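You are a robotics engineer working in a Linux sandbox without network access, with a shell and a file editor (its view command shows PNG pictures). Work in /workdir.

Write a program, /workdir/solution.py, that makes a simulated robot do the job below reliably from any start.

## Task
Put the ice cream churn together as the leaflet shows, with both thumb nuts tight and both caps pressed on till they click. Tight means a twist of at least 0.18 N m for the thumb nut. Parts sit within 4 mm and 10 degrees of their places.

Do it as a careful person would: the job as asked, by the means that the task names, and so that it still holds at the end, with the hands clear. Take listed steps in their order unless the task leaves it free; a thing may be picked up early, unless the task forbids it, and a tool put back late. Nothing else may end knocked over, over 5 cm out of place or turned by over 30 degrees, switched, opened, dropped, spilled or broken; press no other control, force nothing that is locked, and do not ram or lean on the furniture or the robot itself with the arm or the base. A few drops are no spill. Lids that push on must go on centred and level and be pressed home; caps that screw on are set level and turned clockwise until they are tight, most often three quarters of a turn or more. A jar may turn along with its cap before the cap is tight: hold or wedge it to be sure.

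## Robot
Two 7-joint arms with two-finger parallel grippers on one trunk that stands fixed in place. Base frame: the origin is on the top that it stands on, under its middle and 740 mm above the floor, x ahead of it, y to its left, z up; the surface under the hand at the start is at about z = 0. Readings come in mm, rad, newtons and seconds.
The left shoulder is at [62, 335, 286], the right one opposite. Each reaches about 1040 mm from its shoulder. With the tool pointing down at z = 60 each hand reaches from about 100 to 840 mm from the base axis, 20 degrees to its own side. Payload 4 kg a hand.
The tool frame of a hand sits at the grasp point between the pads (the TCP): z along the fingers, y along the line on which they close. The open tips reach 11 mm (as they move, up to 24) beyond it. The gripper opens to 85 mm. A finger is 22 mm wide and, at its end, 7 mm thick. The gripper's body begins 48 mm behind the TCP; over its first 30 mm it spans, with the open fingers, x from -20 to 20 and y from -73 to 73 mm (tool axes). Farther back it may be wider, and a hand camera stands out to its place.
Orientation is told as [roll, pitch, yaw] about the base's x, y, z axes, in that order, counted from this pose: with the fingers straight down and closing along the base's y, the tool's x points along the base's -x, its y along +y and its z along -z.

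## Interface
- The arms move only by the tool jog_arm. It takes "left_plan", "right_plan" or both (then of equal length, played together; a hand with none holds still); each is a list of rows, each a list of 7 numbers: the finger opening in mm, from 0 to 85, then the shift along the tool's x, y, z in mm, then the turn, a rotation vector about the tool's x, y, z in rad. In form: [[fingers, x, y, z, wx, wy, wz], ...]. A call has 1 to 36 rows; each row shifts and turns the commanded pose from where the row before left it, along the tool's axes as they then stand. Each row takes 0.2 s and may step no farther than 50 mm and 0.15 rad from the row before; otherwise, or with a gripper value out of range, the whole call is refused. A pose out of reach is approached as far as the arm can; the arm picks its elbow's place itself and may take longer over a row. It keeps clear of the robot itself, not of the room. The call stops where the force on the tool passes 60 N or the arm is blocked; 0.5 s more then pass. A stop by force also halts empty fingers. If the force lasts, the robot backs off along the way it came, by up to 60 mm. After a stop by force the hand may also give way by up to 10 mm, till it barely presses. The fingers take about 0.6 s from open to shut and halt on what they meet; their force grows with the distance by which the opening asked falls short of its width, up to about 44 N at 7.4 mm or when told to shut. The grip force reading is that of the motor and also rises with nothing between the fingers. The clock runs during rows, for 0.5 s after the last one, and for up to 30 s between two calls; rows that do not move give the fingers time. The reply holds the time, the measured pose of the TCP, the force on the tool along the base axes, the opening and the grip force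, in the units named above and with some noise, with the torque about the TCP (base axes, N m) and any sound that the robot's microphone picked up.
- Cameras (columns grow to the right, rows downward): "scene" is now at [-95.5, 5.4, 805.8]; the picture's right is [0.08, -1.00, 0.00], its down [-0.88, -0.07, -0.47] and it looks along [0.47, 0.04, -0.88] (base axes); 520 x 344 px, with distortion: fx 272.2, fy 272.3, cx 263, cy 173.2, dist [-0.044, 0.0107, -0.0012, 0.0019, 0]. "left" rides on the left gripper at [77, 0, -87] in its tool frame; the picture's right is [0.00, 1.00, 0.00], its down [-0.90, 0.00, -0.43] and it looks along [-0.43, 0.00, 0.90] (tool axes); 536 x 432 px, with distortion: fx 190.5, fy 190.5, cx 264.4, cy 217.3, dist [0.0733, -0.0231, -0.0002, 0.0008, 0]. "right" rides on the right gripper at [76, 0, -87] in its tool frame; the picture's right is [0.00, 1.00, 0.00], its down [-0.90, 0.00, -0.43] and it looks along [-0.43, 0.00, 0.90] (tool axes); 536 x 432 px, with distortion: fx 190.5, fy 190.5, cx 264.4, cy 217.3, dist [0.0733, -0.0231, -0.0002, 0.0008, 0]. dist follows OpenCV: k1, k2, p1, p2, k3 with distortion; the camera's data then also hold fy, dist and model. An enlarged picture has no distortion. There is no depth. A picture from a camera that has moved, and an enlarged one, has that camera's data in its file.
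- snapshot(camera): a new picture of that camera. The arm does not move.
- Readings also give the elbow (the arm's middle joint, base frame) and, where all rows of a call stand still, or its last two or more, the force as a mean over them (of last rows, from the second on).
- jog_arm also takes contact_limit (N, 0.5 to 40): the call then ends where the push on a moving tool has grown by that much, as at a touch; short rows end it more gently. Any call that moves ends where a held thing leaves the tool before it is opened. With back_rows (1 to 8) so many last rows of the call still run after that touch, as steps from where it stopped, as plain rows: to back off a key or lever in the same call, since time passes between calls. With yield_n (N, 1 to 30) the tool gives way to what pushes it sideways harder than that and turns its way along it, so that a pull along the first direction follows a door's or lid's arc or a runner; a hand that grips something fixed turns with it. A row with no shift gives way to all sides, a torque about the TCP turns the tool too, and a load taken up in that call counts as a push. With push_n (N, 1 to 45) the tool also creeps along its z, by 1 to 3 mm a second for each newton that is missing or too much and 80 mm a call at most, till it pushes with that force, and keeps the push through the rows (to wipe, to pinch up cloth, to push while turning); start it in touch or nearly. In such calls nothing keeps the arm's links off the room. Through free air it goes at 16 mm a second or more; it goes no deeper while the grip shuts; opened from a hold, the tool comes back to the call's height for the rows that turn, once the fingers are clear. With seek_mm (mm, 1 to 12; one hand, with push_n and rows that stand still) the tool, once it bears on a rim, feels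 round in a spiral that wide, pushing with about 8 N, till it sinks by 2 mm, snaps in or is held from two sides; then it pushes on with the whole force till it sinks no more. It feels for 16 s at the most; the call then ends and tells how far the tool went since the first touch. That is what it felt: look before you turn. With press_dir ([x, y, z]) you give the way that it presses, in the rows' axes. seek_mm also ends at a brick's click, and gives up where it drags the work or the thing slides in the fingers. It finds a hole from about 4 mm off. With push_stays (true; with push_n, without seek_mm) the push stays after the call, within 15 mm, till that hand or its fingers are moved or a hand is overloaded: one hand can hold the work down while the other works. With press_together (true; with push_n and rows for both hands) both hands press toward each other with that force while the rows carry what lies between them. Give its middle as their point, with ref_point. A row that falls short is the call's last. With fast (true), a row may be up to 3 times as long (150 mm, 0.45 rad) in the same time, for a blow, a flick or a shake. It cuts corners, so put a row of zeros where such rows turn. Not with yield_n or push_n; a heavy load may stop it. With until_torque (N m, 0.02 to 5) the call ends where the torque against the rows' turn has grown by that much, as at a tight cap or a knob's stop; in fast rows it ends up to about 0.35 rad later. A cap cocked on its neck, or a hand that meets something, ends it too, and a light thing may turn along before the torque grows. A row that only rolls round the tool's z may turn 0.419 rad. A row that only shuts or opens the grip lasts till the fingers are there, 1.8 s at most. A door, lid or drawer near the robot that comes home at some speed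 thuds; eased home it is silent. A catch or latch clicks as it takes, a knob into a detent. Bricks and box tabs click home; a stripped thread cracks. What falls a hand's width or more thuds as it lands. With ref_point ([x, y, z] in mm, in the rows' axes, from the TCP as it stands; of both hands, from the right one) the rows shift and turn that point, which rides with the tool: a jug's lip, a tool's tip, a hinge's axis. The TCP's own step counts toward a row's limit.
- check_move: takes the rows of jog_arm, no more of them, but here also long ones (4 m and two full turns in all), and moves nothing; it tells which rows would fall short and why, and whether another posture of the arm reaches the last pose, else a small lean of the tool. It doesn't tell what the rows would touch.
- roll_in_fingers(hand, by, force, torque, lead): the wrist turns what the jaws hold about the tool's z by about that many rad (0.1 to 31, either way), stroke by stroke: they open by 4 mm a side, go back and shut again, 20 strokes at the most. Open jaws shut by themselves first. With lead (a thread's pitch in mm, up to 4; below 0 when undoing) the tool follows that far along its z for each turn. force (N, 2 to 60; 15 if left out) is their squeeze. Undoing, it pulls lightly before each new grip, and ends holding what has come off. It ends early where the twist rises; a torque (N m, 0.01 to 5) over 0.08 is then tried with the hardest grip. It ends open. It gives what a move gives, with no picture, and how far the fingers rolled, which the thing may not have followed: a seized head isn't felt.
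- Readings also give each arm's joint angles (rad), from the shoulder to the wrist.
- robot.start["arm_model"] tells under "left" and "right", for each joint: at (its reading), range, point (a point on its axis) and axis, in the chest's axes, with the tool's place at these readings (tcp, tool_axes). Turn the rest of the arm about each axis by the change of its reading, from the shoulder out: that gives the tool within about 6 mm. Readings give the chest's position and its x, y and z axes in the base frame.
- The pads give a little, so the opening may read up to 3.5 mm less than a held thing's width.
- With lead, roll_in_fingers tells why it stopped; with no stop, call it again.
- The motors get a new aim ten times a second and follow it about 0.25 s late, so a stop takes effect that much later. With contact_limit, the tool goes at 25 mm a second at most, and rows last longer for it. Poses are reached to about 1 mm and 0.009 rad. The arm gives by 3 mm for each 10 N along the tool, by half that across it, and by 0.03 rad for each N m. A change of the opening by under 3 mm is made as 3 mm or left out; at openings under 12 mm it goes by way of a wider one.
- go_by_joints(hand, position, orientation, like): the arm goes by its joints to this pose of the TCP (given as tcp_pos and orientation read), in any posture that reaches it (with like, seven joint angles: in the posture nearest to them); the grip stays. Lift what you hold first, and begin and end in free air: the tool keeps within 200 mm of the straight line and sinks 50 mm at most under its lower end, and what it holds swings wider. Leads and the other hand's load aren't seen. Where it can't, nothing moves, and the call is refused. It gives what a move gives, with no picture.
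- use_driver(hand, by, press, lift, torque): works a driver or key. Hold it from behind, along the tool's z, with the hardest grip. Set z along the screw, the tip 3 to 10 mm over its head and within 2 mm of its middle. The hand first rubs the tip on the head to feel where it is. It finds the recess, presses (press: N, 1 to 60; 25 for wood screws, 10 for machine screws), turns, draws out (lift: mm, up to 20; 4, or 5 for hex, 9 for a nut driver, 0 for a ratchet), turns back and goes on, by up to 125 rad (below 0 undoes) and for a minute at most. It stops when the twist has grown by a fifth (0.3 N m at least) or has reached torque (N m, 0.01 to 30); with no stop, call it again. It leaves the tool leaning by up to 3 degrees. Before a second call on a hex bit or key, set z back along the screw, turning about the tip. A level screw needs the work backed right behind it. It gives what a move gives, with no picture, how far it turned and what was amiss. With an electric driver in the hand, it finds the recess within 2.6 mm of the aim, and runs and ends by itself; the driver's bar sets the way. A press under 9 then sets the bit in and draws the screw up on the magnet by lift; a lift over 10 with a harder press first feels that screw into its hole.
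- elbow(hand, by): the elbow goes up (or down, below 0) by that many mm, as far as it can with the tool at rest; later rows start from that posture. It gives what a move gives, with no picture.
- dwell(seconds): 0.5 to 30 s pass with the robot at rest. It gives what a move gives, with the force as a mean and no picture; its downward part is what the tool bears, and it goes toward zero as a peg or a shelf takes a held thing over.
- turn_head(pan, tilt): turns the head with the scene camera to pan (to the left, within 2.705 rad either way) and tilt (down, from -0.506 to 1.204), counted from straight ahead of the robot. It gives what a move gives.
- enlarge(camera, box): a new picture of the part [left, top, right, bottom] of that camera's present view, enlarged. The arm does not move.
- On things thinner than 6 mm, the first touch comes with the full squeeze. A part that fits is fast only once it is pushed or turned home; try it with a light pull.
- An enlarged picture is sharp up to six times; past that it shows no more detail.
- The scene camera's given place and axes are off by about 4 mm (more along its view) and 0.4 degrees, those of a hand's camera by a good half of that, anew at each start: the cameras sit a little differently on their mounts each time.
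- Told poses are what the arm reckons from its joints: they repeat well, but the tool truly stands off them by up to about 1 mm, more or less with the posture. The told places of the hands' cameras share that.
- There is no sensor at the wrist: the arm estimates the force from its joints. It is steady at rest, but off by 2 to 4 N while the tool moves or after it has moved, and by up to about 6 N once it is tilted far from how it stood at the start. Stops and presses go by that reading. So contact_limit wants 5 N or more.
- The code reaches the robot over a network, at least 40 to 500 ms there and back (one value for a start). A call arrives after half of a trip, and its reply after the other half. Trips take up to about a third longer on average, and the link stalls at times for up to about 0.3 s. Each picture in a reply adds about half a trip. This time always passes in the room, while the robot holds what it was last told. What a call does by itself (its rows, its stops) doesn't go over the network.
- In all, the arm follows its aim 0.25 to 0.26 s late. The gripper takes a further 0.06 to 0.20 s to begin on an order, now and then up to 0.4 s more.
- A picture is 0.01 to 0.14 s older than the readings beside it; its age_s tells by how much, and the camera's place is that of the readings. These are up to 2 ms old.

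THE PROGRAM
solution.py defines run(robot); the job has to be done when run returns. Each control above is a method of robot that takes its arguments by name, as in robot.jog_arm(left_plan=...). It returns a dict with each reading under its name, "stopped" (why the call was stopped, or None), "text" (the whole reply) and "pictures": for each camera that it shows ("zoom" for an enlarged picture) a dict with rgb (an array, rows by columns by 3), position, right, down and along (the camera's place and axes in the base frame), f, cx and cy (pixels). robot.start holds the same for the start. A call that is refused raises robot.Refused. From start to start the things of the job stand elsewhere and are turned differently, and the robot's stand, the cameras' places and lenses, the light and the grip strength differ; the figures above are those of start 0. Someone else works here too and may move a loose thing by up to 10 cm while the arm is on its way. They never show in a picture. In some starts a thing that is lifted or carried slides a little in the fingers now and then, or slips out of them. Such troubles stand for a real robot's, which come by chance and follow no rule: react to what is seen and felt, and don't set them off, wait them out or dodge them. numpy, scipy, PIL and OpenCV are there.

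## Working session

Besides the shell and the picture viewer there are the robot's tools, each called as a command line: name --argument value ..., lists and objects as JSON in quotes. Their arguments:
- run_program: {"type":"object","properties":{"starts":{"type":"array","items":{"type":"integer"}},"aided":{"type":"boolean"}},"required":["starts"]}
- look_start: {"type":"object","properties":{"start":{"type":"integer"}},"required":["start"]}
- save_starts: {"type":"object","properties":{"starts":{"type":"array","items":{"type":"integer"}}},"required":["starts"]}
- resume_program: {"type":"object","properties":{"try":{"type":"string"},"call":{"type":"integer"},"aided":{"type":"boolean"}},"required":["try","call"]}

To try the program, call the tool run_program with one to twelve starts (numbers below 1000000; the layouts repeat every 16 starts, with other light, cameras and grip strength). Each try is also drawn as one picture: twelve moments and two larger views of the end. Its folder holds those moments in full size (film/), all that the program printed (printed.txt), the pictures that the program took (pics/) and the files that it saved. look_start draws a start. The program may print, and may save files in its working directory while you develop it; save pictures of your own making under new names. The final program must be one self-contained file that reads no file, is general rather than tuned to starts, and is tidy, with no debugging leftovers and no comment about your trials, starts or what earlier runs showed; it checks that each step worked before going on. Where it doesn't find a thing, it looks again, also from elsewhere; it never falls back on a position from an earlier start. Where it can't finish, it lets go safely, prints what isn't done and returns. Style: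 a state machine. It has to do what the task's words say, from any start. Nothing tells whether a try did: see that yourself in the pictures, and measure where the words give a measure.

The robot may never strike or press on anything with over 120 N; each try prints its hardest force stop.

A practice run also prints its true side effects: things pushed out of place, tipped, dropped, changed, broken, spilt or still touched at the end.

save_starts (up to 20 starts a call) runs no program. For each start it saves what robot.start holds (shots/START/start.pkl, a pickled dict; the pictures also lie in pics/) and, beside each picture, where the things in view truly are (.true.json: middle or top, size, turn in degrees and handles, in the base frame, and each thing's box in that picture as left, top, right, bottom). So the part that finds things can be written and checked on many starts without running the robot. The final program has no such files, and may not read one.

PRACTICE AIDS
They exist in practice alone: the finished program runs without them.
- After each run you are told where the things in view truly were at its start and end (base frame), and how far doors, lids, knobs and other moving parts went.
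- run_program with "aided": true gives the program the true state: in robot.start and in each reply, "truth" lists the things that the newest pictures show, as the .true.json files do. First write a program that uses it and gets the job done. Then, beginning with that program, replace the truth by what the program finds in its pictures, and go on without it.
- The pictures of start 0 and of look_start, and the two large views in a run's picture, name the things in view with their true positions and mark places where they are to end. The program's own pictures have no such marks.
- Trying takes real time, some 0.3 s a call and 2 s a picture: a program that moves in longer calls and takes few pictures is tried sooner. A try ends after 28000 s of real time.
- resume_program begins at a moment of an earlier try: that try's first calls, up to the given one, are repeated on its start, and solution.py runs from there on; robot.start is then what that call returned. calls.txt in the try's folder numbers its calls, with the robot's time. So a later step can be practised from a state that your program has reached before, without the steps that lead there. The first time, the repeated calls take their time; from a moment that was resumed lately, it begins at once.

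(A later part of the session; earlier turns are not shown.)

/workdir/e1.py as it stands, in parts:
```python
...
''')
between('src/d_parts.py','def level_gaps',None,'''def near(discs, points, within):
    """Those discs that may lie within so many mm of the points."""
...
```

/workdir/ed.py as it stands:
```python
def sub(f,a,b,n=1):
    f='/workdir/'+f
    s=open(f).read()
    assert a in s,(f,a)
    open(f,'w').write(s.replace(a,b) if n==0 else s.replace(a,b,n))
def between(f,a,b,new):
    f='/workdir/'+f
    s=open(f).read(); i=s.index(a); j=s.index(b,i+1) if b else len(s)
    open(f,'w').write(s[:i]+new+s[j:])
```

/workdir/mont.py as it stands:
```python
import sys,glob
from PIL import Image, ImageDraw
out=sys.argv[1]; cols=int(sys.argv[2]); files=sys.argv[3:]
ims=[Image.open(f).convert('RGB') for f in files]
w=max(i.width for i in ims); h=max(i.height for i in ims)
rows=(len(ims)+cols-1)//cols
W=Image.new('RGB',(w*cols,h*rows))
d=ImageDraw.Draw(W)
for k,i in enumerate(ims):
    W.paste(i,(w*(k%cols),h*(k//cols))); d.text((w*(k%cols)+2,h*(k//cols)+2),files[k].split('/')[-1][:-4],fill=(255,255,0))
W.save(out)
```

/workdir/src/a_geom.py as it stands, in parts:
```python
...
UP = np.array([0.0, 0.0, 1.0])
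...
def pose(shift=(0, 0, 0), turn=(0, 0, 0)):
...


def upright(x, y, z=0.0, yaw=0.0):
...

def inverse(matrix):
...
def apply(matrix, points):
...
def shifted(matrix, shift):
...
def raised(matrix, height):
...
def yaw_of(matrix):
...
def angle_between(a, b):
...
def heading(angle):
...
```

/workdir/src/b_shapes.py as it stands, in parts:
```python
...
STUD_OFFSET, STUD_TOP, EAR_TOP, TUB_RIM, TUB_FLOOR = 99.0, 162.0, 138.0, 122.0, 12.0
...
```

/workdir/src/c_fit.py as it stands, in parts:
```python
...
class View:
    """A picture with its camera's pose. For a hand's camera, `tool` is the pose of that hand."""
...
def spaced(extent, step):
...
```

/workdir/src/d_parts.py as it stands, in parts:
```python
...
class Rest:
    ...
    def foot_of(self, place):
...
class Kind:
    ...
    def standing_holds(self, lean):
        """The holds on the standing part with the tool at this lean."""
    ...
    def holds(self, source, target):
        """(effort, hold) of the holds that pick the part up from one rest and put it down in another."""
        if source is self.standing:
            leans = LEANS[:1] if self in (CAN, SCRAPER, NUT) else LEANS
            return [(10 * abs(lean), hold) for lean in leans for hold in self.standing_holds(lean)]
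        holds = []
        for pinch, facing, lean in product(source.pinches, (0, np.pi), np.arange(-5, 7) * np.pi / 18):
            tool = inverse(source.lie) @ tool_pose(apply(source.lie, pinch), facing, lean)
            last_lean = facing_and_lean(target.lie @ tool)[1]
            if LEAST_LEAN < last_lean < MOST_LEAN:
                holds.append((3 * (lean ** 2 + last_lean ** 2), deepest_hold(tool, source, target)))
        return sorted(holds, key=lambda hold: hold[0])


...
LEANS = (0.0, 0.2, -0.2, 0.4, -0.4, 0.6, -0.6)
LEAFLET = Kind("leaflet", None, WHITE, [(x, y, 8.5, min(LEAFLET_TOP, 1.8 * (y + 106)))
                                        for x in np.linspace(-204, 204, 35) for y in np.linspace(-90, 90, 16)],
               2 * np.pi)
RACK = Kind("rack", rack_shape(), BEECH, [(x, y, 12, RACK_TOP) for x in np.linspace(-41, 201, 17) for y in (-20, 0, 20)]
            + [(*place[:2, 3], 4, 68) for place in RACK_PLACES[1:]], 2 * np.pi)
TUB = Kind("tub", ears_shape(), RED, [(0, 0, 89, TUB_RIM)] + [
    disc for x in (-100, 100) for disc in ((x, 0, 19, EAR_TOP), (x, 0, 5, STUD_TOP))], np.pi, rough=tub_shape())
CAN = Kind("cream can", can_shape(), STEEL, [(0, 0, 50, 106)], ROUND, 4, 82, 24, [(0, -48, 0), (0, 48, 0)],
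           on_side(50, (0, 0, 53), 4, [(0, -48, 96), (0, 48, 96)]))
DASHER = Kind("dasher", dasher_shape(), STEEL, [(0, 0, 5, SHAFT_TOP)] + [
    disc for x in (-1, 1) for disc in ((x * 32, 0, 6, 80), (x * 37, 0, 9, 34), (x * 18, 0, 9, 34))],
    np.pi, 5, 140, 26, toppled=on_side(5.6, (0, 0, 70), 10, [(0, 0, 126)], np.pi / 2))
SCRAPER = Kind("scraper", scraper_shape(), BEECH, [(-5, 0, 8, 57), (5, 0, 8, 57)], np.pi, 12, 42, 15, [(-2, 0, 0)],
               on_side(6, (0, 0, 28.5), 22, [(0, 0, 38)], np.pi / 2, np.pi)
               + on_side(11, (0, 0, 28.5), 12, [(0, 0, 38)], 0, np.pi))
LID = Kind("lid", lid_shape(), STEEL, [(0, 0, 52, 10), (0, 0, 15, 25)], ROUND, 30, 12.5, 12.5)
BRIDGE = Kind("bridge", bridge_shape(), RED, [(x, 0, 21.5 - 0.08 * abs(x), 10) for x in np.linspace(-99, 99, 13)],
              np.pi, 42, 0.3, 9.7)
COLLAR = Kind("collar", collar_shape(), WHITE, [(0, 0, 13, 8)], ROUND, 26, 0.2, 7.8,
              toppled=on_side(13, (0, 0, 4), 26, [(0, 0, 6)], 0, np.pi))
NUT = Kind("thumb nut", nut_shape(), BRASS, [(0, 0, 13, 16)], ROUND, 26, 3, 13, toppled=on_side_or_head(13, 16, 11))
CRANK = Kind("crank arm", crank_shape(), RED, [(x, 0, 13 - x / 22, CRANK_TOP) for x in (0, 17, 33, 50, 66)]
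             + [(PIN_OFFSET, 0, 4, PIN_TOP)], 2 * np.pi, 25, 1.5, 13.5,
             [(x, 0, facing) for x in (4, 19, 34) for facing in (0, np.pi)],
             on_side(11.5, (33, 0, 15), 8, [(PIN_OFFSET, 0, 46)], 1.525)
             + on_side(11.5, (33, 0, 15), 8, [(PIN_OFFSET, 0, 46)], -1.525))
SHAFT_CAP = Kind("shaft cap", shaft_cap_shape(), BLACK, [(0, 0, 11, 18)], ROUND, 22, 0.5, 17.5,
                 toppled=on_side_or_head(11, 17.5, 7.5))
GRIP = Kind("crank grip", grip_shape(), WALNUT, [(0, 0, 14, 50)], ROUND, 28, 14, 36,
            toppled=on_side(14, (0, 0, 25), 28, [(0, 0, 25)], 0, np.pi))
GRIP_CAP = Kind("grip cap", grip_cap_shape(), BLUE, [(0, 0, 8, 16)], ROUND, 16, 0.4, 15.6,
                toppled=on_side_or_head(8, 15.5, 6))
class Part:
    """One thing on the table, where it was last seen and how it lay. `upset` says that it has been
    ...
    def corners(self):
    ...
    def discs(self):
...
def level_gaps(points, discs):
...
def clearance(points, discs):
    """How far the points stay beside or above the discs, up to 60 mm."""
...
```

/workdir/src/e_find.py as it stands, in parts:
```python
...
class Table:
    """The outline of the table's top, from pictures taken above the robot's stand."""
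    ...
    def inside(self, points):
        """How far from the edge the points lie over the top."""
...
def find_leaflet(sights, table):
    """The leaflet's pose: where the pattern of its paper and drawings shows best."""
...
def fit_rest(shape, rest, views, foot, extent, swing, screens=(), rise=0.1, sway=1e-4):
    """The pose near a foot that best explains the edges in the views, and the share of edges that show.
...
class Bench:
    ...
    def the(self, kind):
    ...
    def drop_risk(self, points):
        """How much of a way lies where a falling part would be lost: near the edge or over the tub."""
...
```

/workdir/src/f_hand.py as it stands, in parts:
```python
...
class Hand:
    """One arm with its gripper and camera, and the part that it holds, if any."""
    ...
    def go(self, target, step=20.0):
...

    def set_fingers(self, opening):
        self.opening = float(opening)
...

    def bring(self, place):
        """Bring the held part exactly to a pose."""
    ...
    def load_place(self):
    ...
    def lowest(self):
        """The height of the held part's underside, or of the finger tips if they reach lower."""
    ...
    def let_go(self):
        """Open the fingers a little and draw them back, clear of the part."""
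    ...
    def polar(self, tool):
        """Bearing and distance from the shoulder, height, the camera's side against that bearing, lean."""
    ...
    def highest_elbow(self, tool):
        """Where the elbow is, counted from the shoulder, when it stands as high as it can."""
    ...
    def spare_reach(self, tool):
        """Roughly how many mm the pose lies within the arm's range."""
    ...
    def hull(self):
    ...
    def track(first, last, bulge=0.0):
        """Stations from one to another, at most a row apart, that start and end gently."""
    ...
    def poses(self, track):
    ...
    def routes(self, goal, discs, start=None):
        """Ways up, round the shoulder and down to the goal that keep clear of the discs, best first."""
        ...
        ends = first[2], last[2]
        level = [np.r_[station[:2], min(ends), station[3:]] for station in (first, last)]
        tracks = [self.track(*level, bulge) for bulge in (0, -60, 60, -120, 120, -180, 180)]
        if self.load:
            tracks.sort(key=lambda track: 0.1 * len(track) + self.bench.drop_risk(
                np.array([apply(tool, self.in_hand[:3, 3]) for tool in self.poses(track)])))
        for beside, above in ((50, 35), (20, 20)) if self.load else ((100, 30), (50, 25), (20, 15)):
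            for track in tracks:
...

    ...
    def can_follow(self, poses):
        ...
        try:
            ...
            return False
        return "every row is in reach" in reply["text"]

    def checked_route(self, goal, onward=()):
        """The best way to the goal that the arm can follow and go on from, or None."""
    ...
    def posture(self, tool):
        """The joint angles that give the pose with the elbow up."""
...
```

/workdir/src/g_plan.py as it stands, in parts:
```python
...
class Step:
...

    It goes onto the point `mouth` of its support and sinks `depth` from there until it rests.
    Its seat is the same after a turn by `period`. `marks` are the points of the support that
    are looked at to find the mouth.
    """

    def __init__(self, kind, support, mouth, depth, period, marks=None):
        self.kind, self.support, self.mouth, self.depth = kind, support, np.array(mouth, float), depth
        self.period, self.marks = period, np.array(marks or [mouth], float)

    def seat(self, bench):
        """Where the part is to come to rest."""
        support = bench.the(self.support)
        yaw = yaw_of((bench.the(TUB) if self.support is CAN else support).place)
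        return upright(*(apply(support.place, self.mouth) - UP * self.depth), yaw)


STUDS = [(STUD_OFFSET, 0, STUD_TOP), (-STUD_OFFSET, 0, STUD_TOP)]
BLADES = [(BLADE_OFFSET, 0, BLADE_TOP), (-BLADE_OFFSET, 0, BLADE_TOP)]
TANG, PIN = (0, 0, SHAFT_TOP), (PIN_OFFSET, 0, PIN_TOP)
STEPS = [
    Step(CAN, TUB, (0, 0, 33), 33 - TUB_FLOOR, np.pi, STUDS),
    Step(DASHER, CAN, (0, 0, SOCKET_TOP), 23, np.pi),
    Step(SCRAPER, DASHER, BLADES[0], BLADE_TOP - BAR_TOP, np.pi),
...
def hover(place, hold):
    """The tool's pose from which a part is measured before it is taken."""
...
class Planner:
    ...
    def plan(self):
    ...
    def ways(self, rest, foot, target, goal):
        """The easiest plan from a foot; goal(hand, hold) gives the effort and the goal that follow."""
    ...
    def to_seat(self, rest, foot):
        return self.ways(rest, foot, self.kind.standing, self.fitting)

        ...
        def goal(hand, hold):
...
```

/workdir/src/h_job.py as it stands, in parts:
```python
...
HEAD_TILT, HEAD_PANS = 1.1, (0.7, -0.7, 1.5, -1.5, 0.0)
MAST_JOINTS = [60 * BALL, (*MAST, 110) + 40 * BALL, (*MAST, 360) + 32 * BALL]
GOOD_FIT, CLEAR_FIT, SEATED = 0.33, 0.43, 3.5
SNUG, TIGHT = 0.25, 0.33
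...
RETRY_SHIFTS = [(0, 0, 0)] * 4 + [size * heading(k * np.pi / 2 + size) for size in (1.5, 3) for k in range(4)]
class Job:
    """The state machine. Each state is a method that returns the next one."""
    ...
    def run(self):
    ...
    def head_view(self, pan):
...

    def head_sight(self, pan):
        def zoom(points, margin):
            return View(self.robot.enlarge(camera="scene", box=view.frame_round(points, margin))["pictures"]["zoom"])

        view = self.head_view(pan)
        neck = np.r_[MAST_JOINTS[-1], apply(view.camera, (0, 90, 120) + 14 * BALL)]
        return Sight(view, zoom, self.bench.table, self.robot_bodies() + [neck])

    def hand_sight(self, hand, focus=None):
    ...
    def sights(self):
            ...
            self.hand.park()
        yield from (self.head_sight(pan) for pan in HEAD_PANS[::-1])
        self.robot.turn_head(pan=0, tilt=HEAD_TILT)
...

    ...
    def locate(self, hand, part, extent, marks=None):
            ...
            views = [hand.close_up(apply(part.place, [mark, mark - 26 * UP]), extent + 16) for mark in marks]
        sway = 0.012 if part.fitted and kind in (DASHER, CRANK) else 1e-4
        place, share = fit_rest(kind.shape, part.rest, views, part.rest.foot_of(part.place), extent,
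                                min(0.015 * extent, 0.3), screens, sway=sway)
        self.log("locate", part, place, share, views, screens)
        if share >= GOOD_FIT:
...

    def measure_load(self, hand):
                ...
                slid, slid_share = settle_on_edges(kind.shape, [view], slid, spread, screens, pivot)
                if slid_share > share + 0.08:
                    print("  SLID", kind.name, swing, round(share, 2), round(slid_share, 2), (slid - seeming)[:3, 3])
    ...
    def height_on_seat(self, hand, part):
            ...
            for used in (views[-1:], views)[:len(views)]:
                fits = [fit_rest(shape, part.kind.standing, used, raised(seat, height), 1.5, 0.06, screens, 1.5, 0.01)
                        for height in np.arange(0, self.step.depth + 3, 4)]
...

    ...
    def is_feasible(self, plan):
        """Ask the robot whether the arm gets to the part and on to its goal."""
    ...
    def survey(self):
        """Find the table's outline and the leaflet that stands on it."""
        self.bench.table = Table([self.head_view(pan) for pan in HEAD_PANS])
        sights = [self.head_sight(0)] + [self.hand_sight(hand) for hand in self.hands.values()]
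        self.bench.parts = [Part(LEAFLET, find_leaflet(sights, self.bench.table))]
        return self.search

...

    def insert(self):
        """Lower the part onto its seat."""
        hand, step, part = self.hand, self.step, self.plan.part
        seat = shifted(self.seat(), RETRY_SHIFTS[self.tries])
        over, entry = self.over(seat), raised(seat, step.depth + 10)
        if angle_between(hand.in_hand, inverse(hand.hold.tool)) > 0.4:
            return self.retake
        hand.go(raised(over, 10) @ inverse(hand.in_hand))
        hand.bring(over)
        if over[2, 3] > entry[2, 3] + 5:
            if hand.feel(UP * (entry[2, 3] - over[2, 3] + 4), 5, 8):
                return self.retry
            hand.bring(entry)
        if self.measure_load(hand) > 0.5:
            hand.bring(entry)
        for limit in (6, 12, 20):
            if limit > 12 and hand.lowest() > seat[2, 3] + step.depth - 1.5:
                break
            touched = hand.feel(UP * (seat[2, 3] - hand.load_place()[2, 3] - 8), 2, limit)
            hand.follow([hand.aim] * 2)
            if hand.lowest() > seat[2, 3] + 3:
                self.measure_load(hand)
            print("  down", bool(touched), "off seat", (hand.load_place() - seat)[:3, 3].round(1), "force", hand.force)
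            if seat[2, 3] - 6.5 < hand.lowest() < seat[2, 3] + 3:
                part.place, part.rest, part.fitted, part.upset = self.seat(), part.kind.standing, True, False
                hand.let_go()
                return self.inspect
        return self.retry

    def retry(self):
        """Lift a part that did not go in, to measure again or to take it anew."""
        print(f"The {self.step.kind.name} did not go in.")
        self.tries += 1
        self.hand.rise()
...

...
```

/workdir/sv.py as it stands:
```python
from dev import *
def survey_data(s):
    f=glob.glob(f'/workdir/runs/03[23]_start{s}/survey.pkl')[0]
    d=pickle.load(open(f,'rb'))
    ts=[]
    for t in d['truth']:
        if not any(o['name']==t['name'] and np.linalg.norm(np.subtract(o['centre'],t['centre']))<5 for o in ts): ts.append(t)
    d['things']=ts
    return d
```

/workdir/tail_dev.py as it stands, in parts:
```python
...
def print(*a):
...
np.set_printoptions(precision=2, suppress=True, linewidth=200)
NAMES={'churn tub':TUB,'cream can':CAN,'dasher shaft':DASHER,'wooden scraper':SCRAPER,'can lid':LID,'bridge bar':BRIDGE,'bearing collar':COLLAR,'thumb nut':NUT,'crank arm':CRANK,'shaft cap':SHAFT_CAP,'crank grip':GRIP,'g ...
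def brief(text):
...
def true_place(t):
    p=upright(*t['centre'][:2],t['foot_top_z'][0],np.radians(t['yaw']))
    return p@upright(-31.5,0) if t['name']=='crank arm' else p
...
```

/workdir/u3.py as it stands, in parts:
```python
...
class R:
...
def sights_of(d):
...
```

View /workdir/m.png

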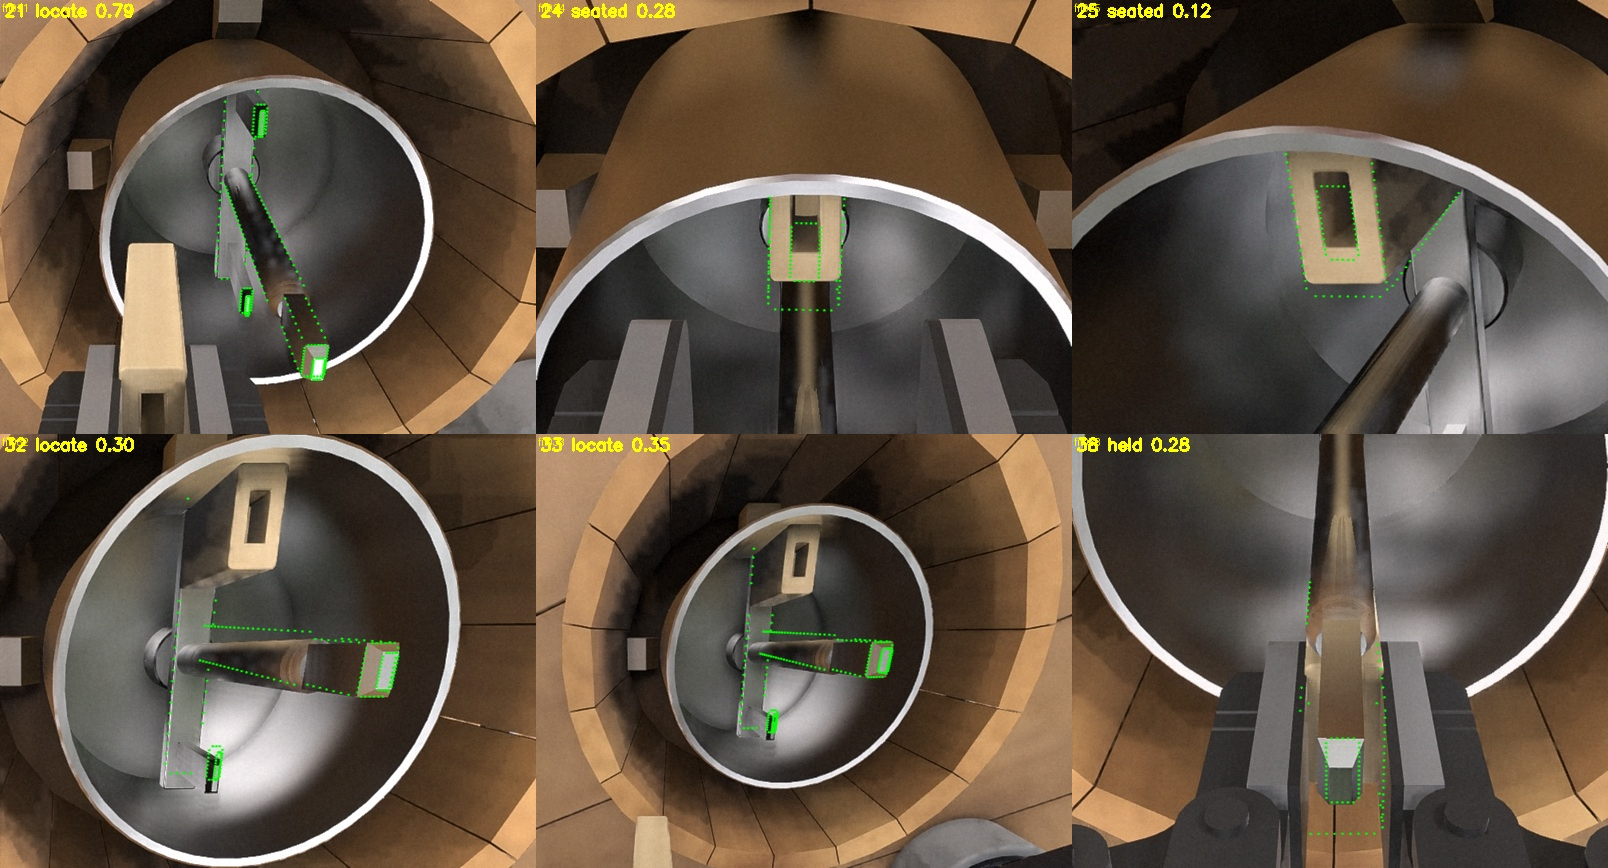

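```bash
cd /workdir && ls runs/039_start38/pics/*scene.png | head -8; cat u3.py | head -40; python3 mont.py m.png 3 $(ls runs/039_start38/pics/*scene.png | head -6)
```

```text
runs/039_start38/pics/000_scene.png
runs/039_start38/pics/008_scene.png
runs/039_start38/pics/010_scene.png
runs/039_start38/pics/012_scene.png
runs/039_start38/pics/014_scene.png
runs/039_start38/pics/016_scene.png
runs/039_start38/pics/018_scene.png
runs/039_start38/pics/022_scene.png
from sv import *
import sys,time
class R:
    def __init__(s,d):
        s.start=dict(d['start'],pictures={'left':d['views'][3]['pic'],'right':d['views'][4]['pic']}); s.start.update({k:v for k,v in d['views'][3]['reply'].items() if k!='arm_model'})
def zoomer(v,view):
    tiles=[View(z) for b,z in v['zooms']]
    def zoom(points,margin):
        pts=apply(inverse(view.camera),np.atleast_2d(points))
        box=view.frame_round(points,margin)
        H,W=view.rgb.shape[:2]; f=view.focal[0]*W/(box[2]-box[0]); f=min(f,tiles[0].focal[0]*1.3)
        n=pts[:,:2]/pts[:,2:]; c=(n.min(0)+n.max(0))/2
        pic={k:v['pic'][k] for k in('position','right','down','along')}; pic.update(f=f,cx=W/2-c[0]*f,cy=H/2-c[1]*f)
        U,V=np.meshgrid(np.arange(W),np.arange(H)); rays=np.stack([(U-pic['cx'])/f,(V-pic['cy'])/f,np.ones((H,W))],-1)
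        rgb=sample(view.rgb,view.pixels(rays))
        for t in tiles:
            p=t.pixels(rays); m=t.covers(p,1)
            if m.any(): rgb[m]=sample(t.rgb,p)[m]
        pic['rgb']=rgb; zoomer.n+=1
        z=View(pic); z.tool,z.gap=view.tool,view.gap
        return z
    return zoom
zoomer.n=0
def sights_of(d):
    hands={}
    for n,v in zip(('left','right'),d['views'][3:]):
        h=hands[n]=Hand(R(d),n,hands,Bench()); h.tool=h.rest.copy(); h.mount=inverse(h.tool)@View(v['pic']).camera
        m=d['start']['arm_model'][n]; T=np.eye(4)
        for q,a,p,ax in list(zip(ELBOW_ASIDE,m['at'],m['point'],m['axis']))[:3]: T=T@pose(p)@pose(turn=np.array(ax)*(q-a))@pose(np.negative(p))
        h.elbow=apply(T,m['point'][3])+d['start']['chest position']
    views=[View(v['pic']) for v in d['views']]
    for v,n in zip(views[3:],('left','right')): v.tool,v.gap=hands[n].tool,hands[n].gap
    table=Table(views[:3])
    st=[(0,0,0)+60*BALL,(-10,0,110)+40*BALL,(-10,0,350)+32*BALL,(-150,0,700)+25*BALL]; mast=[np.r_[a,b] for a,b in zip(st,st[1:])]
    bodies=mast+[b for h in hands.values() for b in h.bodies()]
    return table,[Sight(w,zoomer(v,w),table,bodies) for v,w in zip(d['views'],views)]
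if __name__=='__main__':
  for s in range(32,48):
    d=survey_data(s); t0=time.time(); table,sights=sights_of(d); t1=time.time()
    sc,lf=find_leaflet([sights[k] for k in (0,3,4)],table)
```

View /workdir/m.png

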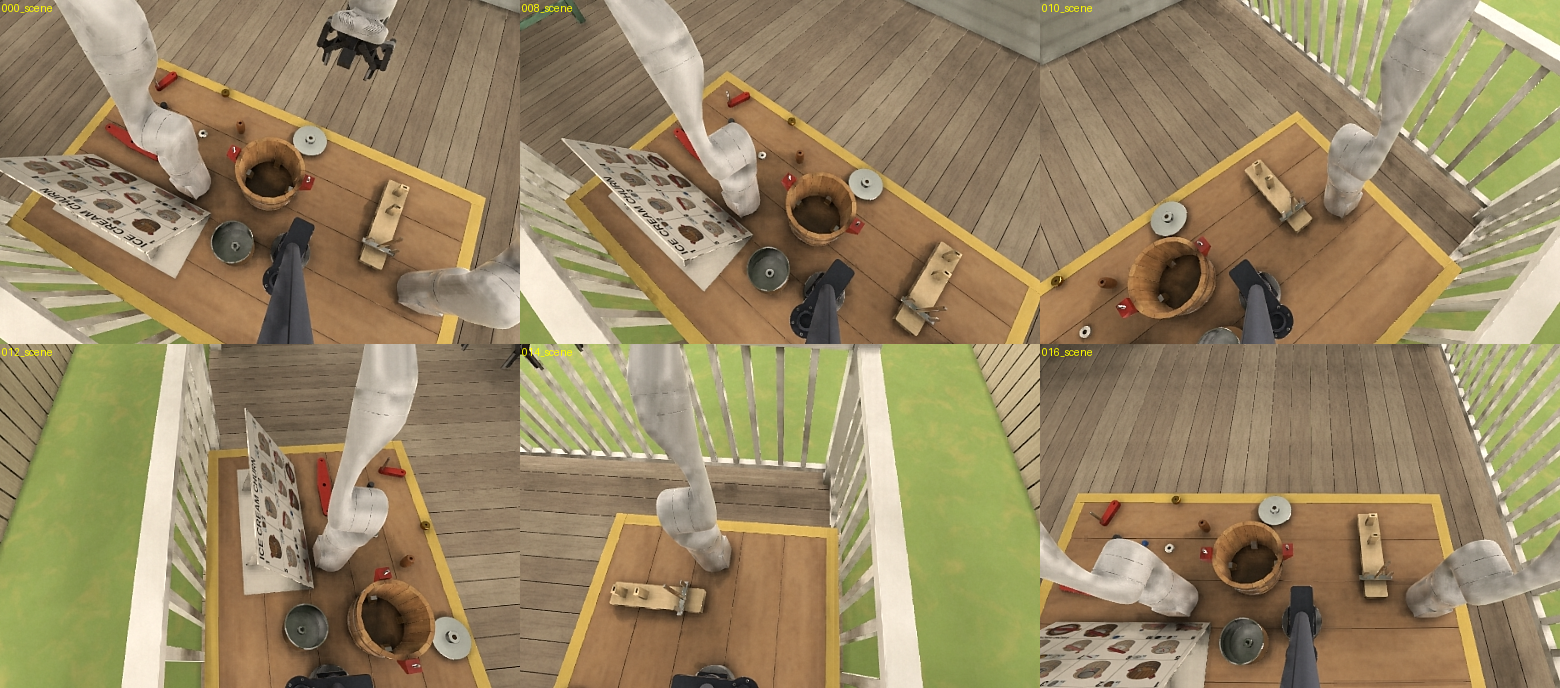

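```bash
cd /workdir && python3 - <<'EOF'
from ed import *
sub('src/h_job.py','''    def head_sight(self, pan):
''','''    def head_sight(self, view):
''')
sub('src/h_job.py','''        view = self.head_view(pan)
        neck''','''        neck''')
sub('src/h_job.py','(self.head_sight(pan) for pan in HEAD_PANS[::-1])','(self.head_sight(self.head_view(pan)) for pan in HEAD_PANS[::-1])')
sub('src/h_job.py','''        self.bench.table = Table([self.head_view(pan) for pan in HEAD_PANS])
        sights = [self.head_sight(0)] + [self.hand_sight(hand) for hand in self.hands.values()]
''','''        views = [self.head_view(pan) for pan in HEAD_PANS]
        self.bench.table = Table(views)
        sights = [self.head_sight(view) for view in views] + [self.hand_sight(hand) for hand in self.hands.values()]
''')
sub('src/h_job.py','''        sway = 0.012 if part.fitted and kind in (DASHER, CRANK) else 1e-4
        place, share = fit_rest(kind.shape, part.rest, views, part.rest.foot_of(part.place), extent,
                                min(0.015 * extent, 0.3), screens, sway=sway)
''','''        foot, loose = part.rest.foot_of(part.place), part.fitted and kind in (DASHER, CRANK)

        def fit(lean, extent):
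            return fit_rest(kind.shape, part.rest, views, foot @ pose(turn=(*lean, 0)), extent,
                            min(0.015 * extent, 0.3), screens, sway=0.012 if loose else 1e-4)

        place, share = fit((0, 0), extent)
        if loose and share < SHARP_FIT:
            leaning = [fit(lean, 4) for lean in product(spaced(0.05, 0.024), repeat=2)]
            place, share = max(leaning + [(place, share + 0.05)], key=lambda found: found[1])
''')
sub('src/h_job.py','GOOD_FIT, CLEAR_FIT, SEATED = 0.33, 0.43, 3.5','GOOD_FIT, CLEAR_FIT, SHARP_FIT, SEATED = 0.33, 0.43, 0.6, 3.5')
sub('src/h_job.py','if slid_share > share + 0.08:','if slid_share > max(share + 0.08, 0.6 * hand.first_look[1]):')
sub('src/h_job.py','raised(seat, height), 1.5, 0.06,','raised(seat, height), 3, 0.06,')
sub('src/g_plan.py','''    Its seat is the same after a turn by `period`. `marks` are the points of the support that
    are looked at to find the mouth.
    """

    def __init__(self, kind, support, mouth, depth, period, marks=None):
        self.kind, self.support, self.mouth, self.depth = kind, support, np.array(mouth, float), depth
        self.period, self.marks = period, np.array(marks or [mouth], float)

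    def seat(self, bench):
        """Where the part is to come to rest."""
        support = bench.the(self.support)
        yaw = yaw_of((bench.the(TUB) if self.support is CAN else support).place)
        return upright(*(apply(support.place, self.mouth) - UP * self.depth), yaw)
''','''    Its seat is the same after a turn by `period`. `marks` are the points of the support that
    are looked at to find the mouth.
    """

    def __init__(self, kind, support, mouth, depth, period, marks=None):
        self.kind, self.support, self.mouth, self.depth = kind, support, np.array(mouth, float), depth
        self.period, self.marks = period, np.array(marks or [mouth], float)

    def seat(self, bench):
        """Where the part is to come to rest."""
        support = bench.the(self.support)
        yaw = yaw_of((bench.the(TUB) if self.support is CAN else support).place)
        return upright(*(apply(support.place, self.mouth) - self.askew(bench) - UP * self.depth), yaw)

    def askew(self, bench):
        """How far the mouth lies aside of the seat: the dasher may lean in its socket until the lid is on."""
        if self.kind not in (SCRAPER, LID):
            return np.zeros(3)
        place = bench.the(DASHER).place
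        return apply(place, self.mouth) - apply(upright(*place[:3, 3], yaw_of(place)), self.mouth)
''')
between('src/h_job.py','    def insert(self):','    def retry(self):','''    def insert(self):
        """Lower the part onto the mouth of its support and on to its seat."""
        hand, step, part = self.hand, self.step, self.plan.part
        seat = shifted(self.seat(), RETRY_SHIFTS[self.tries])
        mouth = shifted(seat, step.askew(self.bench) + UP * step.depth)
        over, entry = self.over(raised(mouth, -step.depth)), raised(mouth, 10)
        if angle_between(hand.in_hand, inverse(hand.hold.tool)) > 0.4:
            return self.retake
        hand.go(raised(over, 10) @ inverse(hand.in_hand))
        hand.bring(over)
        if over[2, 3] > entry[2, 3] + 5:
            if hand.feel(UP * (entry[2, 3] - over[2, 3] + 4), 5, 8):
                return self.retry
            hand.bring(entry)
        if self.measure_load(hand) > 0.5:
            hand.bring(entry)
        for limit in (6, 12, 20):
            if limit > 12 and hand.lowest() > mouth[2, 3] - 1.5:
                break
            hand.lower(mouth, seat, limit)
            if hand.lowest() > seat[2, 3] + 3:
                self.measure_load(hand)
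            print("  down", limit, "off seat", (hand.load_place() - seat)[:3, 3].round(1), "force", hand.force)
            if seat[2, 3] - 6.5 < hand.lowest() < seat[2, 3] + 3:
                part.place, part.rest, part.fitted, part.upset = self.seat(), part.kind.standing, True, False
                if part.kind is LID:
                    dasher = self.bench.the(DASHER)
                    dasher.place = upright(*dasher.place[:3, 3], yaw_of(dasher.place))
                hand.let_go()
                return self.inspect
        return self.retry

''')
sub('src/f_hand.py','''    def set_fingers(self, opening):''','''    def lower(self, mouth, seat, limit):
        """Take the held part down through a mouth and over to its seat, until it is felt to touch."""
        top, levels = self.load_place()[2, 3], [seat[2, 3] + 2, mouth[2, 3] - 6]
        heights = np.arange(top, seat[2, 3] - 10, -2.0).clip(seat[2, 3] - 8)
        shares = np.interp(heights, levels, (0, 1))
        self.follow([shifted(self.aim, (mouth - seat)[:3, 3] * (1, 1, 0) * (share - shares[0]) + UP * (height - top))
                     for height, share in zip(heights, shares)], contact_limit=limit)
        self.follow([self.aim] * 2)

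    def set_fingers(self, opening):''')
EOF
cat > sim.py <<'EOF'
"""kinematic dry run of the planner on the true layouts"""
from u3 import *
import dev,copy
from multiprocessing import Pool
NAMES={'churn tub':TUB,'cream can':CAN,'dasher shaft':DASHER,'wooden scraper':SCRAPER,'can lid':LID,'bridge bar':BRIDGE,'bearing collar':COLLAR,'thumb nut':NUT,'crank arm':CRANK,'shaft cap':SHAFT_CAP,'crank grip':GRIP,'grip cap':GRIP_CAP,'leaflet':LEAFLET}
class Fake:
    class Refused(Exception): pass
    def __init__(s,d):
        s.start=R(d).start; s.job=None; s.calls=0; s.rows=0
    def check_move(s,**k): return {'text':'every row is in reach'}
    def turn_head(s,**k): pass
def follow(self,poses,**o):
    if poses: self.aim=poses[-1]; self.tool=self.aim.copy(); self.robot.rows+=len(poses)
    if 'push_n' in o: self.caps_home+=1
    self.gap=self.hold.width if self.opening==0 and self.hold else self.opening
    self.joints=np.array(self.posture(self.tool)); self.elbow=self.shoulder+self.highest_elbow(self.tool)
def set_posture(self,j): follow(self,[self.rest.copy()])
def lower(self,mouth,seat,limit): follow(self,[seat@inverse(self.in_hand)])
def feel(self,shift,step,limit):
    if self.load and limit==6: shift=-UP*16
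    follow(self,[shifted(self.aim,shift)])
Hand.follow,Hand.set_posture,Hand.lower,Hand.feel=follow,set_posture,lower,feel
Hand.roll=lambda s,by,f,t:((min(by,40) if by>3 else 0),by<3)
Hand.close_up=lambda s,*a:None
dev.tell_rest=lambda part,*a:(part,1)
class Sim(Job):
    def __init__(s,d,rng,mode):
        super().__init__(Fake(d)); s.notes=[]; s.rng=rng; s.mode=mode; s.done=set(); s.worst=(0,'')
        s.bench.table=Table([View(v['pic']) for v in d['views'][:3]]); s.wanted=[]
        for t in d['things']:
            p=upright(*t['centre'][:2],t['foot_top_z'][0],np.radians(t['yaw'])); k=NAMES[t['name']]
            if k is CRANK: p=p@upright(-31.5,0)
            s.bench.parts.append(Part(k,p))
        if not any(p.kind is LEAFLET for p in s.bench.parts):
            table,sights=sights_of(d); s.bench.parts.append(Part(LEAFLET,find_leaflet(sights,table)))
        da,sc=s.bench.the(DASHER).place,s.bench.the(SCRAPER).place; w=(sc-da)[:2,3]
        s.bench.parts.append(Part(RACK,upright(*da[:3,3],np.arctan2(w[1],w[0]))))
        for h in s.hands.values(): h.calibrated=True
    def survey(s): return s.choose
    def locate(s,*a): return True
    def measure_load(s,h): return 0
    def height_on_seat(s,h,p): return 0
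    def log_found(s,*a): pass
    def choose(s):
        part=next(p for p in s.bench.parts if p.kind is s.step.kind and not p.fitted)
        if s.mode and id(part) not in s.done and (s.mode==2 or part.kind not in(DASHER,SCRAPER)):
            s.done.add(id(part))
            for _ in range(200):
                rest=part.kind.rests[s.rng.integers(len(part.kind.rests))] if s.mode==2 else part.rest
                r=s.rng.uniform(40,100 if s.mode==1 else 200)
                q=Part(part.kind,upright(*(part.place[:3,3]*(1,1,0)+r*heading(s.rng.uniform(0,7))),s.rng.uniform(0,7) if s.mode==2 else yaw_of(part.place))@rest.lie,rest)
                ds=q.discs(); others=s.bench.discs(part)
                if (level_gaps(ds,others)-ds[:,2:3]).min()>8 and s.bench.table.inside(q.corners()).min()>5:
                    part.place,part.rest,part.upset=q.place,q.rest,s.mode==2; break
        return super().choose()
    def log_plan(s):
        p=s.plan; s.worst=max(s.worst,(round(p.effort,1),p.part.kind.name))
        s.notes.append(f"{p.part.kind.name} {p.hand.name[0]} e{p.effort:.0f} r{p.part.kind.rests.index(p.part.rest)} {p.hand.polar(p.start@p.hold.tool).round(1)} {'spot '+str(p.goal[:2,3].round()) if p.rest else ''}")
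    def give_up(s):
        part=[p for p in s.bench.parts if p.kind is s.step.kind and not p.fitted]
        s.notes.append(f'GIVE UP {s.step.kind.name} '+' '.join(f'{p.place[:2,3].round()} yaw {np.degrees(yaw_of(p.rest.foot_of(p.place))):.0f} rest {p.kind.rests.index(p.rest)}' for p in part)); s.failed=True
    failed=False
def one(a):
    s,seed,mode=a; job=Sim(survey_data(s),np.random.default_rng(seed*100+s),mode); msgs=[]
    dev.print=lambda *a: msgs.append(a[0]) if str(a[0]).startswith(('Setback','No')) else None
    t=time.time(); job.run()
    line=f'{s}/{seed} plans {len(job.notes)} worst {job.worst} rows {job.robot.rows} cpu {time.time()-t:.0f} {sorted(set(msgs))}'
    if job.failed or msgs: line+='\n     '+'\n     '.join(job.notes[-3:])
    return (line,job) if __name__!='__main__' else line
if __name__=='__main__':
    mode=int(sys.argv[1]); seeds=range(int(sys.argv[2])); starts=[int(x) for x in sys.argv[3:]] or range(32,48)
    with Pool(2) as P:
        for l in P.imap(one,[(s,k,mode) for k in seeds for s in starts]): print(l,flush=True)
EOF
./build.sh tail_dev.py && python3 lint.py; time OMP_NUM_THREADS=1 python3 sim.py 0 1 2>&1 | cut -c1-200 | tail -50
```

```text
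unknown attrs ['records']
unused attrs []
unused globals ['run', 'true_place']
long lines [2144, 2146, 2156, 2157, 2159, 2163, 2166, 2169, 2191] lines 2198
32/0 plans 13 worst (np.float64(7.8), 'scraper') rows 1744 cpu 6 []
33/0 plans 13 worst (np.float64(7.8), 'scraper') rows 1735 cpu 6 []
34/0 plans 13 worst (np.float64(7.8), 'scraper') rows 1760 cpu 6 []
35/0 plans 13 worst (np.float64(8.2), 'scraper') rows 1835 cpu 6 []
36/0 plans 13 worst (np.float64(7.4), 'scraper') rows 1964 cpu 6 []
37/0 plans 36 worst (np.float64(46.9), 'bridge') rows 634 cpu 26 ['No hand can take the bridge.']
     bridge l e47 r0 [  0.7 149.6  24.9  -2.2   0.6] spot [-167. -192.]
     bridge l e47 r0 [  0.7 149.6  24.9   1.   -0.6] spot [-167. -192.]
     GIVE UP bridge [174. 429.] yaw 98 rest 0
38/0 plans 12 worst (np.float64(8.1), 'scraper') rows 1347 cpu 5 ['No hand can take the thumb nut.']
     thumb nut l e7 r0 [  0.2 315.8  27.    0.    0. ] spot [331. 206.]
     thumb nut r e4 r0 [  1.1 601.7  27.    0.2   0. ] 
     GIVE UP thumb nut [178. 464.] yaw 71 rest 0
39/0 plans 13 worst (np.float64(7.5), 'scraper') rows 1819 cpu 6 []
40/0 plans 14 worst (np.float64(11.0), 'scraper') rows 2266 cpu 7 []
41/0 plans 13 worst (np.float64(7.2), 'scraper') rows 1727 cpu 5 []
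42/0 plans 3 worst (np.float64(3.2), 'dasher') rows 250 cpu 1 ['No hand can take the scraper.']
     cream can r e2 r0 [  1.3 520.8 106.5   0.3   0. ] 
     dasher r e3 r0 [  1.9 189.2 164.5  -1.1   0. ] 
     GIVE UP scraper [ 127. -269.] yaw 45 rest 0 [  85. -226.] yaw 45 rest 0
43/0 plans 13 worst (np.float64(7.5), 'scraper') rows 1722 cpu 5 []
44/0 plans 13 worst (np.float64(7.4), 'scraper') rows 1775 cpu 5 []
45/0 plans 13 worst (np.float64(11.1), 'thumb nut') rows 1800 cpu 6 []
46/0 plans 13 worst (np.float64(7.4), 'scraper') rows 1739 cpu 6 []
47/0 plans 13 worst (np.float64(7.5), 'scraper') rows 1863 cpu 6 []
real	1m1.253s
user	1m54.701s
sys	0m1.250s
```

```bash
cd /workdir && python3 - <<'EOF'
from ed import *
sub('src/d_parts.py','''        """(effort, hold) of the holds that pick the part up from one rest and put it down in another."""
        if source is self.standing:
            leans = LEANS[:1] if self in (CAN, SCRAPER, NUT) else LEANS
            return [(10 * abs(lean), hold) for lean in leans for hold in self.standing_holds(lean)]
        holds = []
''','''        """(effort, hold) of the holds that take the part from one rest to another or, with None, to its seat."""
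        if source is self.standing:
            leans = LEANS[:1] if target is None and self in (CAN, SCRAPER, NUT) else LEANS
            return [(10 * abs(lean), hold) for lean in leans for hold in self.standing_holds(lean)]
        holds, target = [], target or self.standing
''')
sub('src/g_plan.py','self.ways(rest, foot, self.kind.standing, self.fitting)','self.ways(rest, foot, None, self.fitting)')
EOF
cat > w2.py <<'EOF'
from sim import *
def feas(self,plan):
    hand, start = plan.hand, hover(plan.start, plan.hold)
    goal = (plan.goal if plan.rest else self.seat()) @ plan.hold.tool
    over = raised(goal, 60 if plan.rest else max(TUB_RIM - goal[2, 3], 0) + 60)
    c=next(hand.routes(over, self.bench.discs(plan.part), start), None); g=hand.checked_route(start)
    if not(c and g) and self.plans<5: builtins.print(self.notes[-1],'carry',bool(c),'go',bool(g),'hover',hand.polar(start).round(1),hand.spare_reach(start),clearance(apply(start,hand.hull()),self.bench.discs()))
    return Job.is_feasible(self,plan)
import builtins
Sim.is_feasible=feas
for s in (37,38,42):
    l,job=one((s,0,0)); builtins.print(l)
    if s==37: builtins.print(job.bench.the(LEAFLET).place[:2,3],yaw_of(job.bench.the(LEAFLET).place))
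EOF
python3 w2.py | cut -c1-200
```

```text
bridge r e8 r0 [  1.4 770.6  24.3   0.3   0.2]  carry False go False hover [  1.4 755.2 103.4   0.3   0.2] 17.101089056788283 7.93059777445248
bridge l e9 r0 [  0.7 149.6  24.9   1.   -0.6]  carry True go False hover [  0.9 178.6  91.    0.8  -0.6] 81.33502465086269 58.199241213969316
bridge l e10 r0 [  0.7 149.6  24.9  -2.2   0.6]  carry True go False hover [  0.9 178.6  91.   -2.4   0.6] 81.33502465086269 58.199241213969316
bridge r e11 r0 [  1.4 770.6  24.3   0.3   0.2]  carry False go False hover [  1.4 755.2 103.4   0.3   0.2] 17.101089056788283 7.930597774452458
37/0 plans 36 worst (np.float64(46.9), 'bridge') rows 634 cpu 47 ['No hand can take the bridge.']
     bridge l e47 r0 [  0.7 149.6  24.9  -2.2   0.6] spot [-167. -192.]
     bridge l e47 r0 [  0.7 149.6  24.9   1.   -0.6] spot [-167. -192.]
     GIVE UP bridge [174. 429.] yaw 98 rest 0
[-99.659 432.073] 1.56
cream can l e4 r0 [ -2.1 274.2 106.5  -1.9   0. ]  carry True go False hover [ -2.1 274.2 168.5  -1.9   0. ] 83.08022986021246 31.49266545823562
cream can l e4 r0 [ -2.2 251.6 106.5   0.6   0. ]  carry True go False hover [ -2.2 251.6 168.5   0.6   0. ] 64.82059429830684 31.061034282594207
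38/0 plans 17 worst (np.float64(11.3), 'thumb nut') rows 2345 cpu 9 []
42/0 plans 15 worst (np.float64(15.0), 'scraper') rows 1895 cpu 7 []
```

```bash
cd /workdir && python3 - <<'EOF'
from ed import *
sub('src/f_hand.py','''        level = [np.r_[station[:2], min(ends), station[3:]] for station in (first, last)]
        tracks = [self.track(*level, bulge) for bulge in (0, -60, 60, -120, 120, -180, 180)]
''','''        tracks = [self.track(*(np.r_[station[:2], min(ends), station[3], kept * station[4]]
                               for station in (first, last)), bulge)
                  for kept in (1, 0)[:1 + (abs(first[4]) + abs(last[4]) > 0.1)]
                  for bulge in (0, -60, 60, -120, 120, -180, 180)]
''')
sub('src/f_hand.py','''            tracks.sort(key=lambda track: 0.1 * len(track) + self.bench.drop_risk(
                np.array([apply(tool, self.in_hand[:3, 3]) for tool in self.poses(track)])))
''','''            tracks.sort(key=lambda track: 0.1 * len(track) + 20 * abs(track[-1, 4] - last[4]) + self.bench.drop_risk(
                np.array([apply(tool, self.in_hand[:3, 3]) for tool in self.poses(track)])))
''')
EOF
OMP_NUM_THREADS=1 python3 sim.py 0 1 37 | cut -c1-200; OMP_NUM_THREADS=1 timeout 560 python3 sim.py 1 4 2>&1 | cut -c1-160 > a.txt; grep -c plans a.txt; grep -B1 -A3 "No \|Setb" a.txt | grep -v "\[\]$" | head -60
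```

```text
37/0 plans 14 worst (np.float64(9.3), 'bridge') rows 1784 cpu 7 []
64
37/0 plans 10 worst (np.float64(7.4), 'scraper') rows 1116 cpu 6 ['No hand can take the crank arm.']
     thumb nut l e2 r0 [ -0.2 344.5  27.   -0.1   0. ] 
     thumb nut l e4 r0 [  0.7 269.   27.    1.1   0. ] 
     GIVE UP crank arm [366. 104.] yaw -85 rest 0
38/0 plans 6 worst (np.float64(8.1), 'scraper') rows 671 cpu 3 ['No hand can take the bridge.']
     scraper l e8 r0 [ -1.3 557.   88.5  -0.3   0. ] 
     lid r e3 r0 [  0.9 427.8  36.2   0.1   0. ] 
     GIVE UP bridge [ 28. 539.] yaw 86 rest 0
--
41/0 plans 11 worst (np.float64(10.9), 'thumb nut') rows 1237 cpu 8 ['No hand can take the crank arm.']
     thumb nut r e11 r0 [  1.1 561.   29.4   1.4  -0.4] spot [254.  94.]
     thumb nut r e3 r0 [  1.1 470.6  27.    0.2   0. ] 
     GIVE UP crank arm [514. 166.] yaw -27 rest 0
42/0 plans 8 worst (np.float64(15.0), 'scraper') rows 813 cpu 3 ['No hand can take the bridge.']
     scraper l e5 r0 [ -1.4 484.8  66.5   0.8   0. ] 
     lid l e3 r0 [ -1.2 546.4  36.2  -0.1   0. ] 
     GIVE UP bridge [318. 282.] yaw 41 rest 0
--
35/1 plans 13 worst (np.float64(8.2), 'scraper') rows 1651 cpu 7 ['No hand can take the grip cap.']
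     shaft cap l e3 r0 [ -0.9 468.7  24.7   0.6   0. ] 
     crank grip l e2 r0 [ -0.  531.8  37.8   0.1   0. ] 
     GIVE UP grip cap [258. 315.] yaw -68 rest 0
37/1 plans 10 worst (np.float64(7.4), 'scraper') rows 1214 cpu 7 ['No hand can take the crank arm.']
     thumb nut l e3 r0 [ -0.2 344.5  27.   -0.1   0. ] 
     thumb nut l e4 r0 [  0.6 315.2  27.   -0.3   0. ] 
     GIVE UP crank arm [361. 143.] yaw -85 rest 0
--
40/1 plans 12 worst (np.float64(11.0), 'scraper') rows 1660 cpu 8 ['No hand can take the crank arm.']
     thumb nut r e10 r0 [ -1.3 235.8  28.7   1.   -0.2] spot [ 118. -651.]
     thumb nut r e3 r0 [ -1.4 327.   27.    0.1   0. ] 
     GIVE UP crank arm [  90. -168.] yaw 50 rest 0
--
32/2 plans 6 worst (np.float64(7.8), 'scraper') rows 627 cpu 2 ['No hand can take the bridge.']
     scraper l e7 r0 [ -1.4 612.1  88.5   2.1   0. ] 
     lid r e3 r0 [  1.4 519.6  36.2  -0.3   0. ] 
     GIVE UP bridge [349. 304.] yaw 43 rest 0
33/2 plans 10 worst (np.float64(7.8), 'scraper') rows 1095 cpu 6 ['No hand can take the crank arm.']
     thumb nut l e2 r0 [ -0.  569.   27.   -0.5   0. ] 
     thumb nut l e3 r0 [ -0.3 313.9  27.   -0.4   0. ] 
     GIVE UP crank arm [277. 268.] yaw 162 rest 0
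35/2 plans 13 worst (np.float64(14.1), 'bridge') rows 1650 cpu 6 ['No hand can take the grip cap.']
     shaft cap l e3 r0 [ -0.6 450.2  24.7  -0.1   0. ] 
     crank grip l e3 r0 [  0.2 516.6  37.8  -1.    0. ] 
     GIVE UP grip cap [250. 315.] yaw -68 rest 0
--
46/2 plans 11 worst (np.float64(10.8), 'thumb nut') rows 1252 cpu 7 ['No hand can take the crank arm.']
     thumb nut l e11 r0 [ -0.6 530.4  29.4   0.5  -0.4] spot [570. 104.]
     thumb nut l e2 r0 [ -0.4 560.   27.   -0.1   0. ] 
     GIVE UP crank arm [404. -77.] yaw 12 rest 0
47/2 plans 6 worst (np.float64(7.5), 'scraper') rows 633 cpu 2 ['No hand can take the bridge.']
     scraper l e7 r0 [ -1.4 490.9  88.5  -1.    0. ] 
     lid l e2 r0 [ -1.2 381.8  36.2   0.    0. ] 
     GIVE UP bridge [495. 366.] yaw -149 rest 0
--
35/3 plans 6 worst (np.float64(8.2), 'scraper') rows 653 cpu 2 ['No hand can take the bridge.']
     scraper l e8 r0 [ -1.4 619.9  88.5   2.1   0. ] 
     lid l e3 r0 [ -1.2 490.6  36.2   0.1   0. ] 
     GIVE UP bridge [514. 408.] yaw 41 rest 0
37/3 plans 10 worst (np.float64(7.4), 'scraper') rows 1106 cpu 6 ['No hand can take the crank arm.']
     thumb nut l e2 r0 [ -0.2 344.5  27.   -0.1   0. ] 
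```

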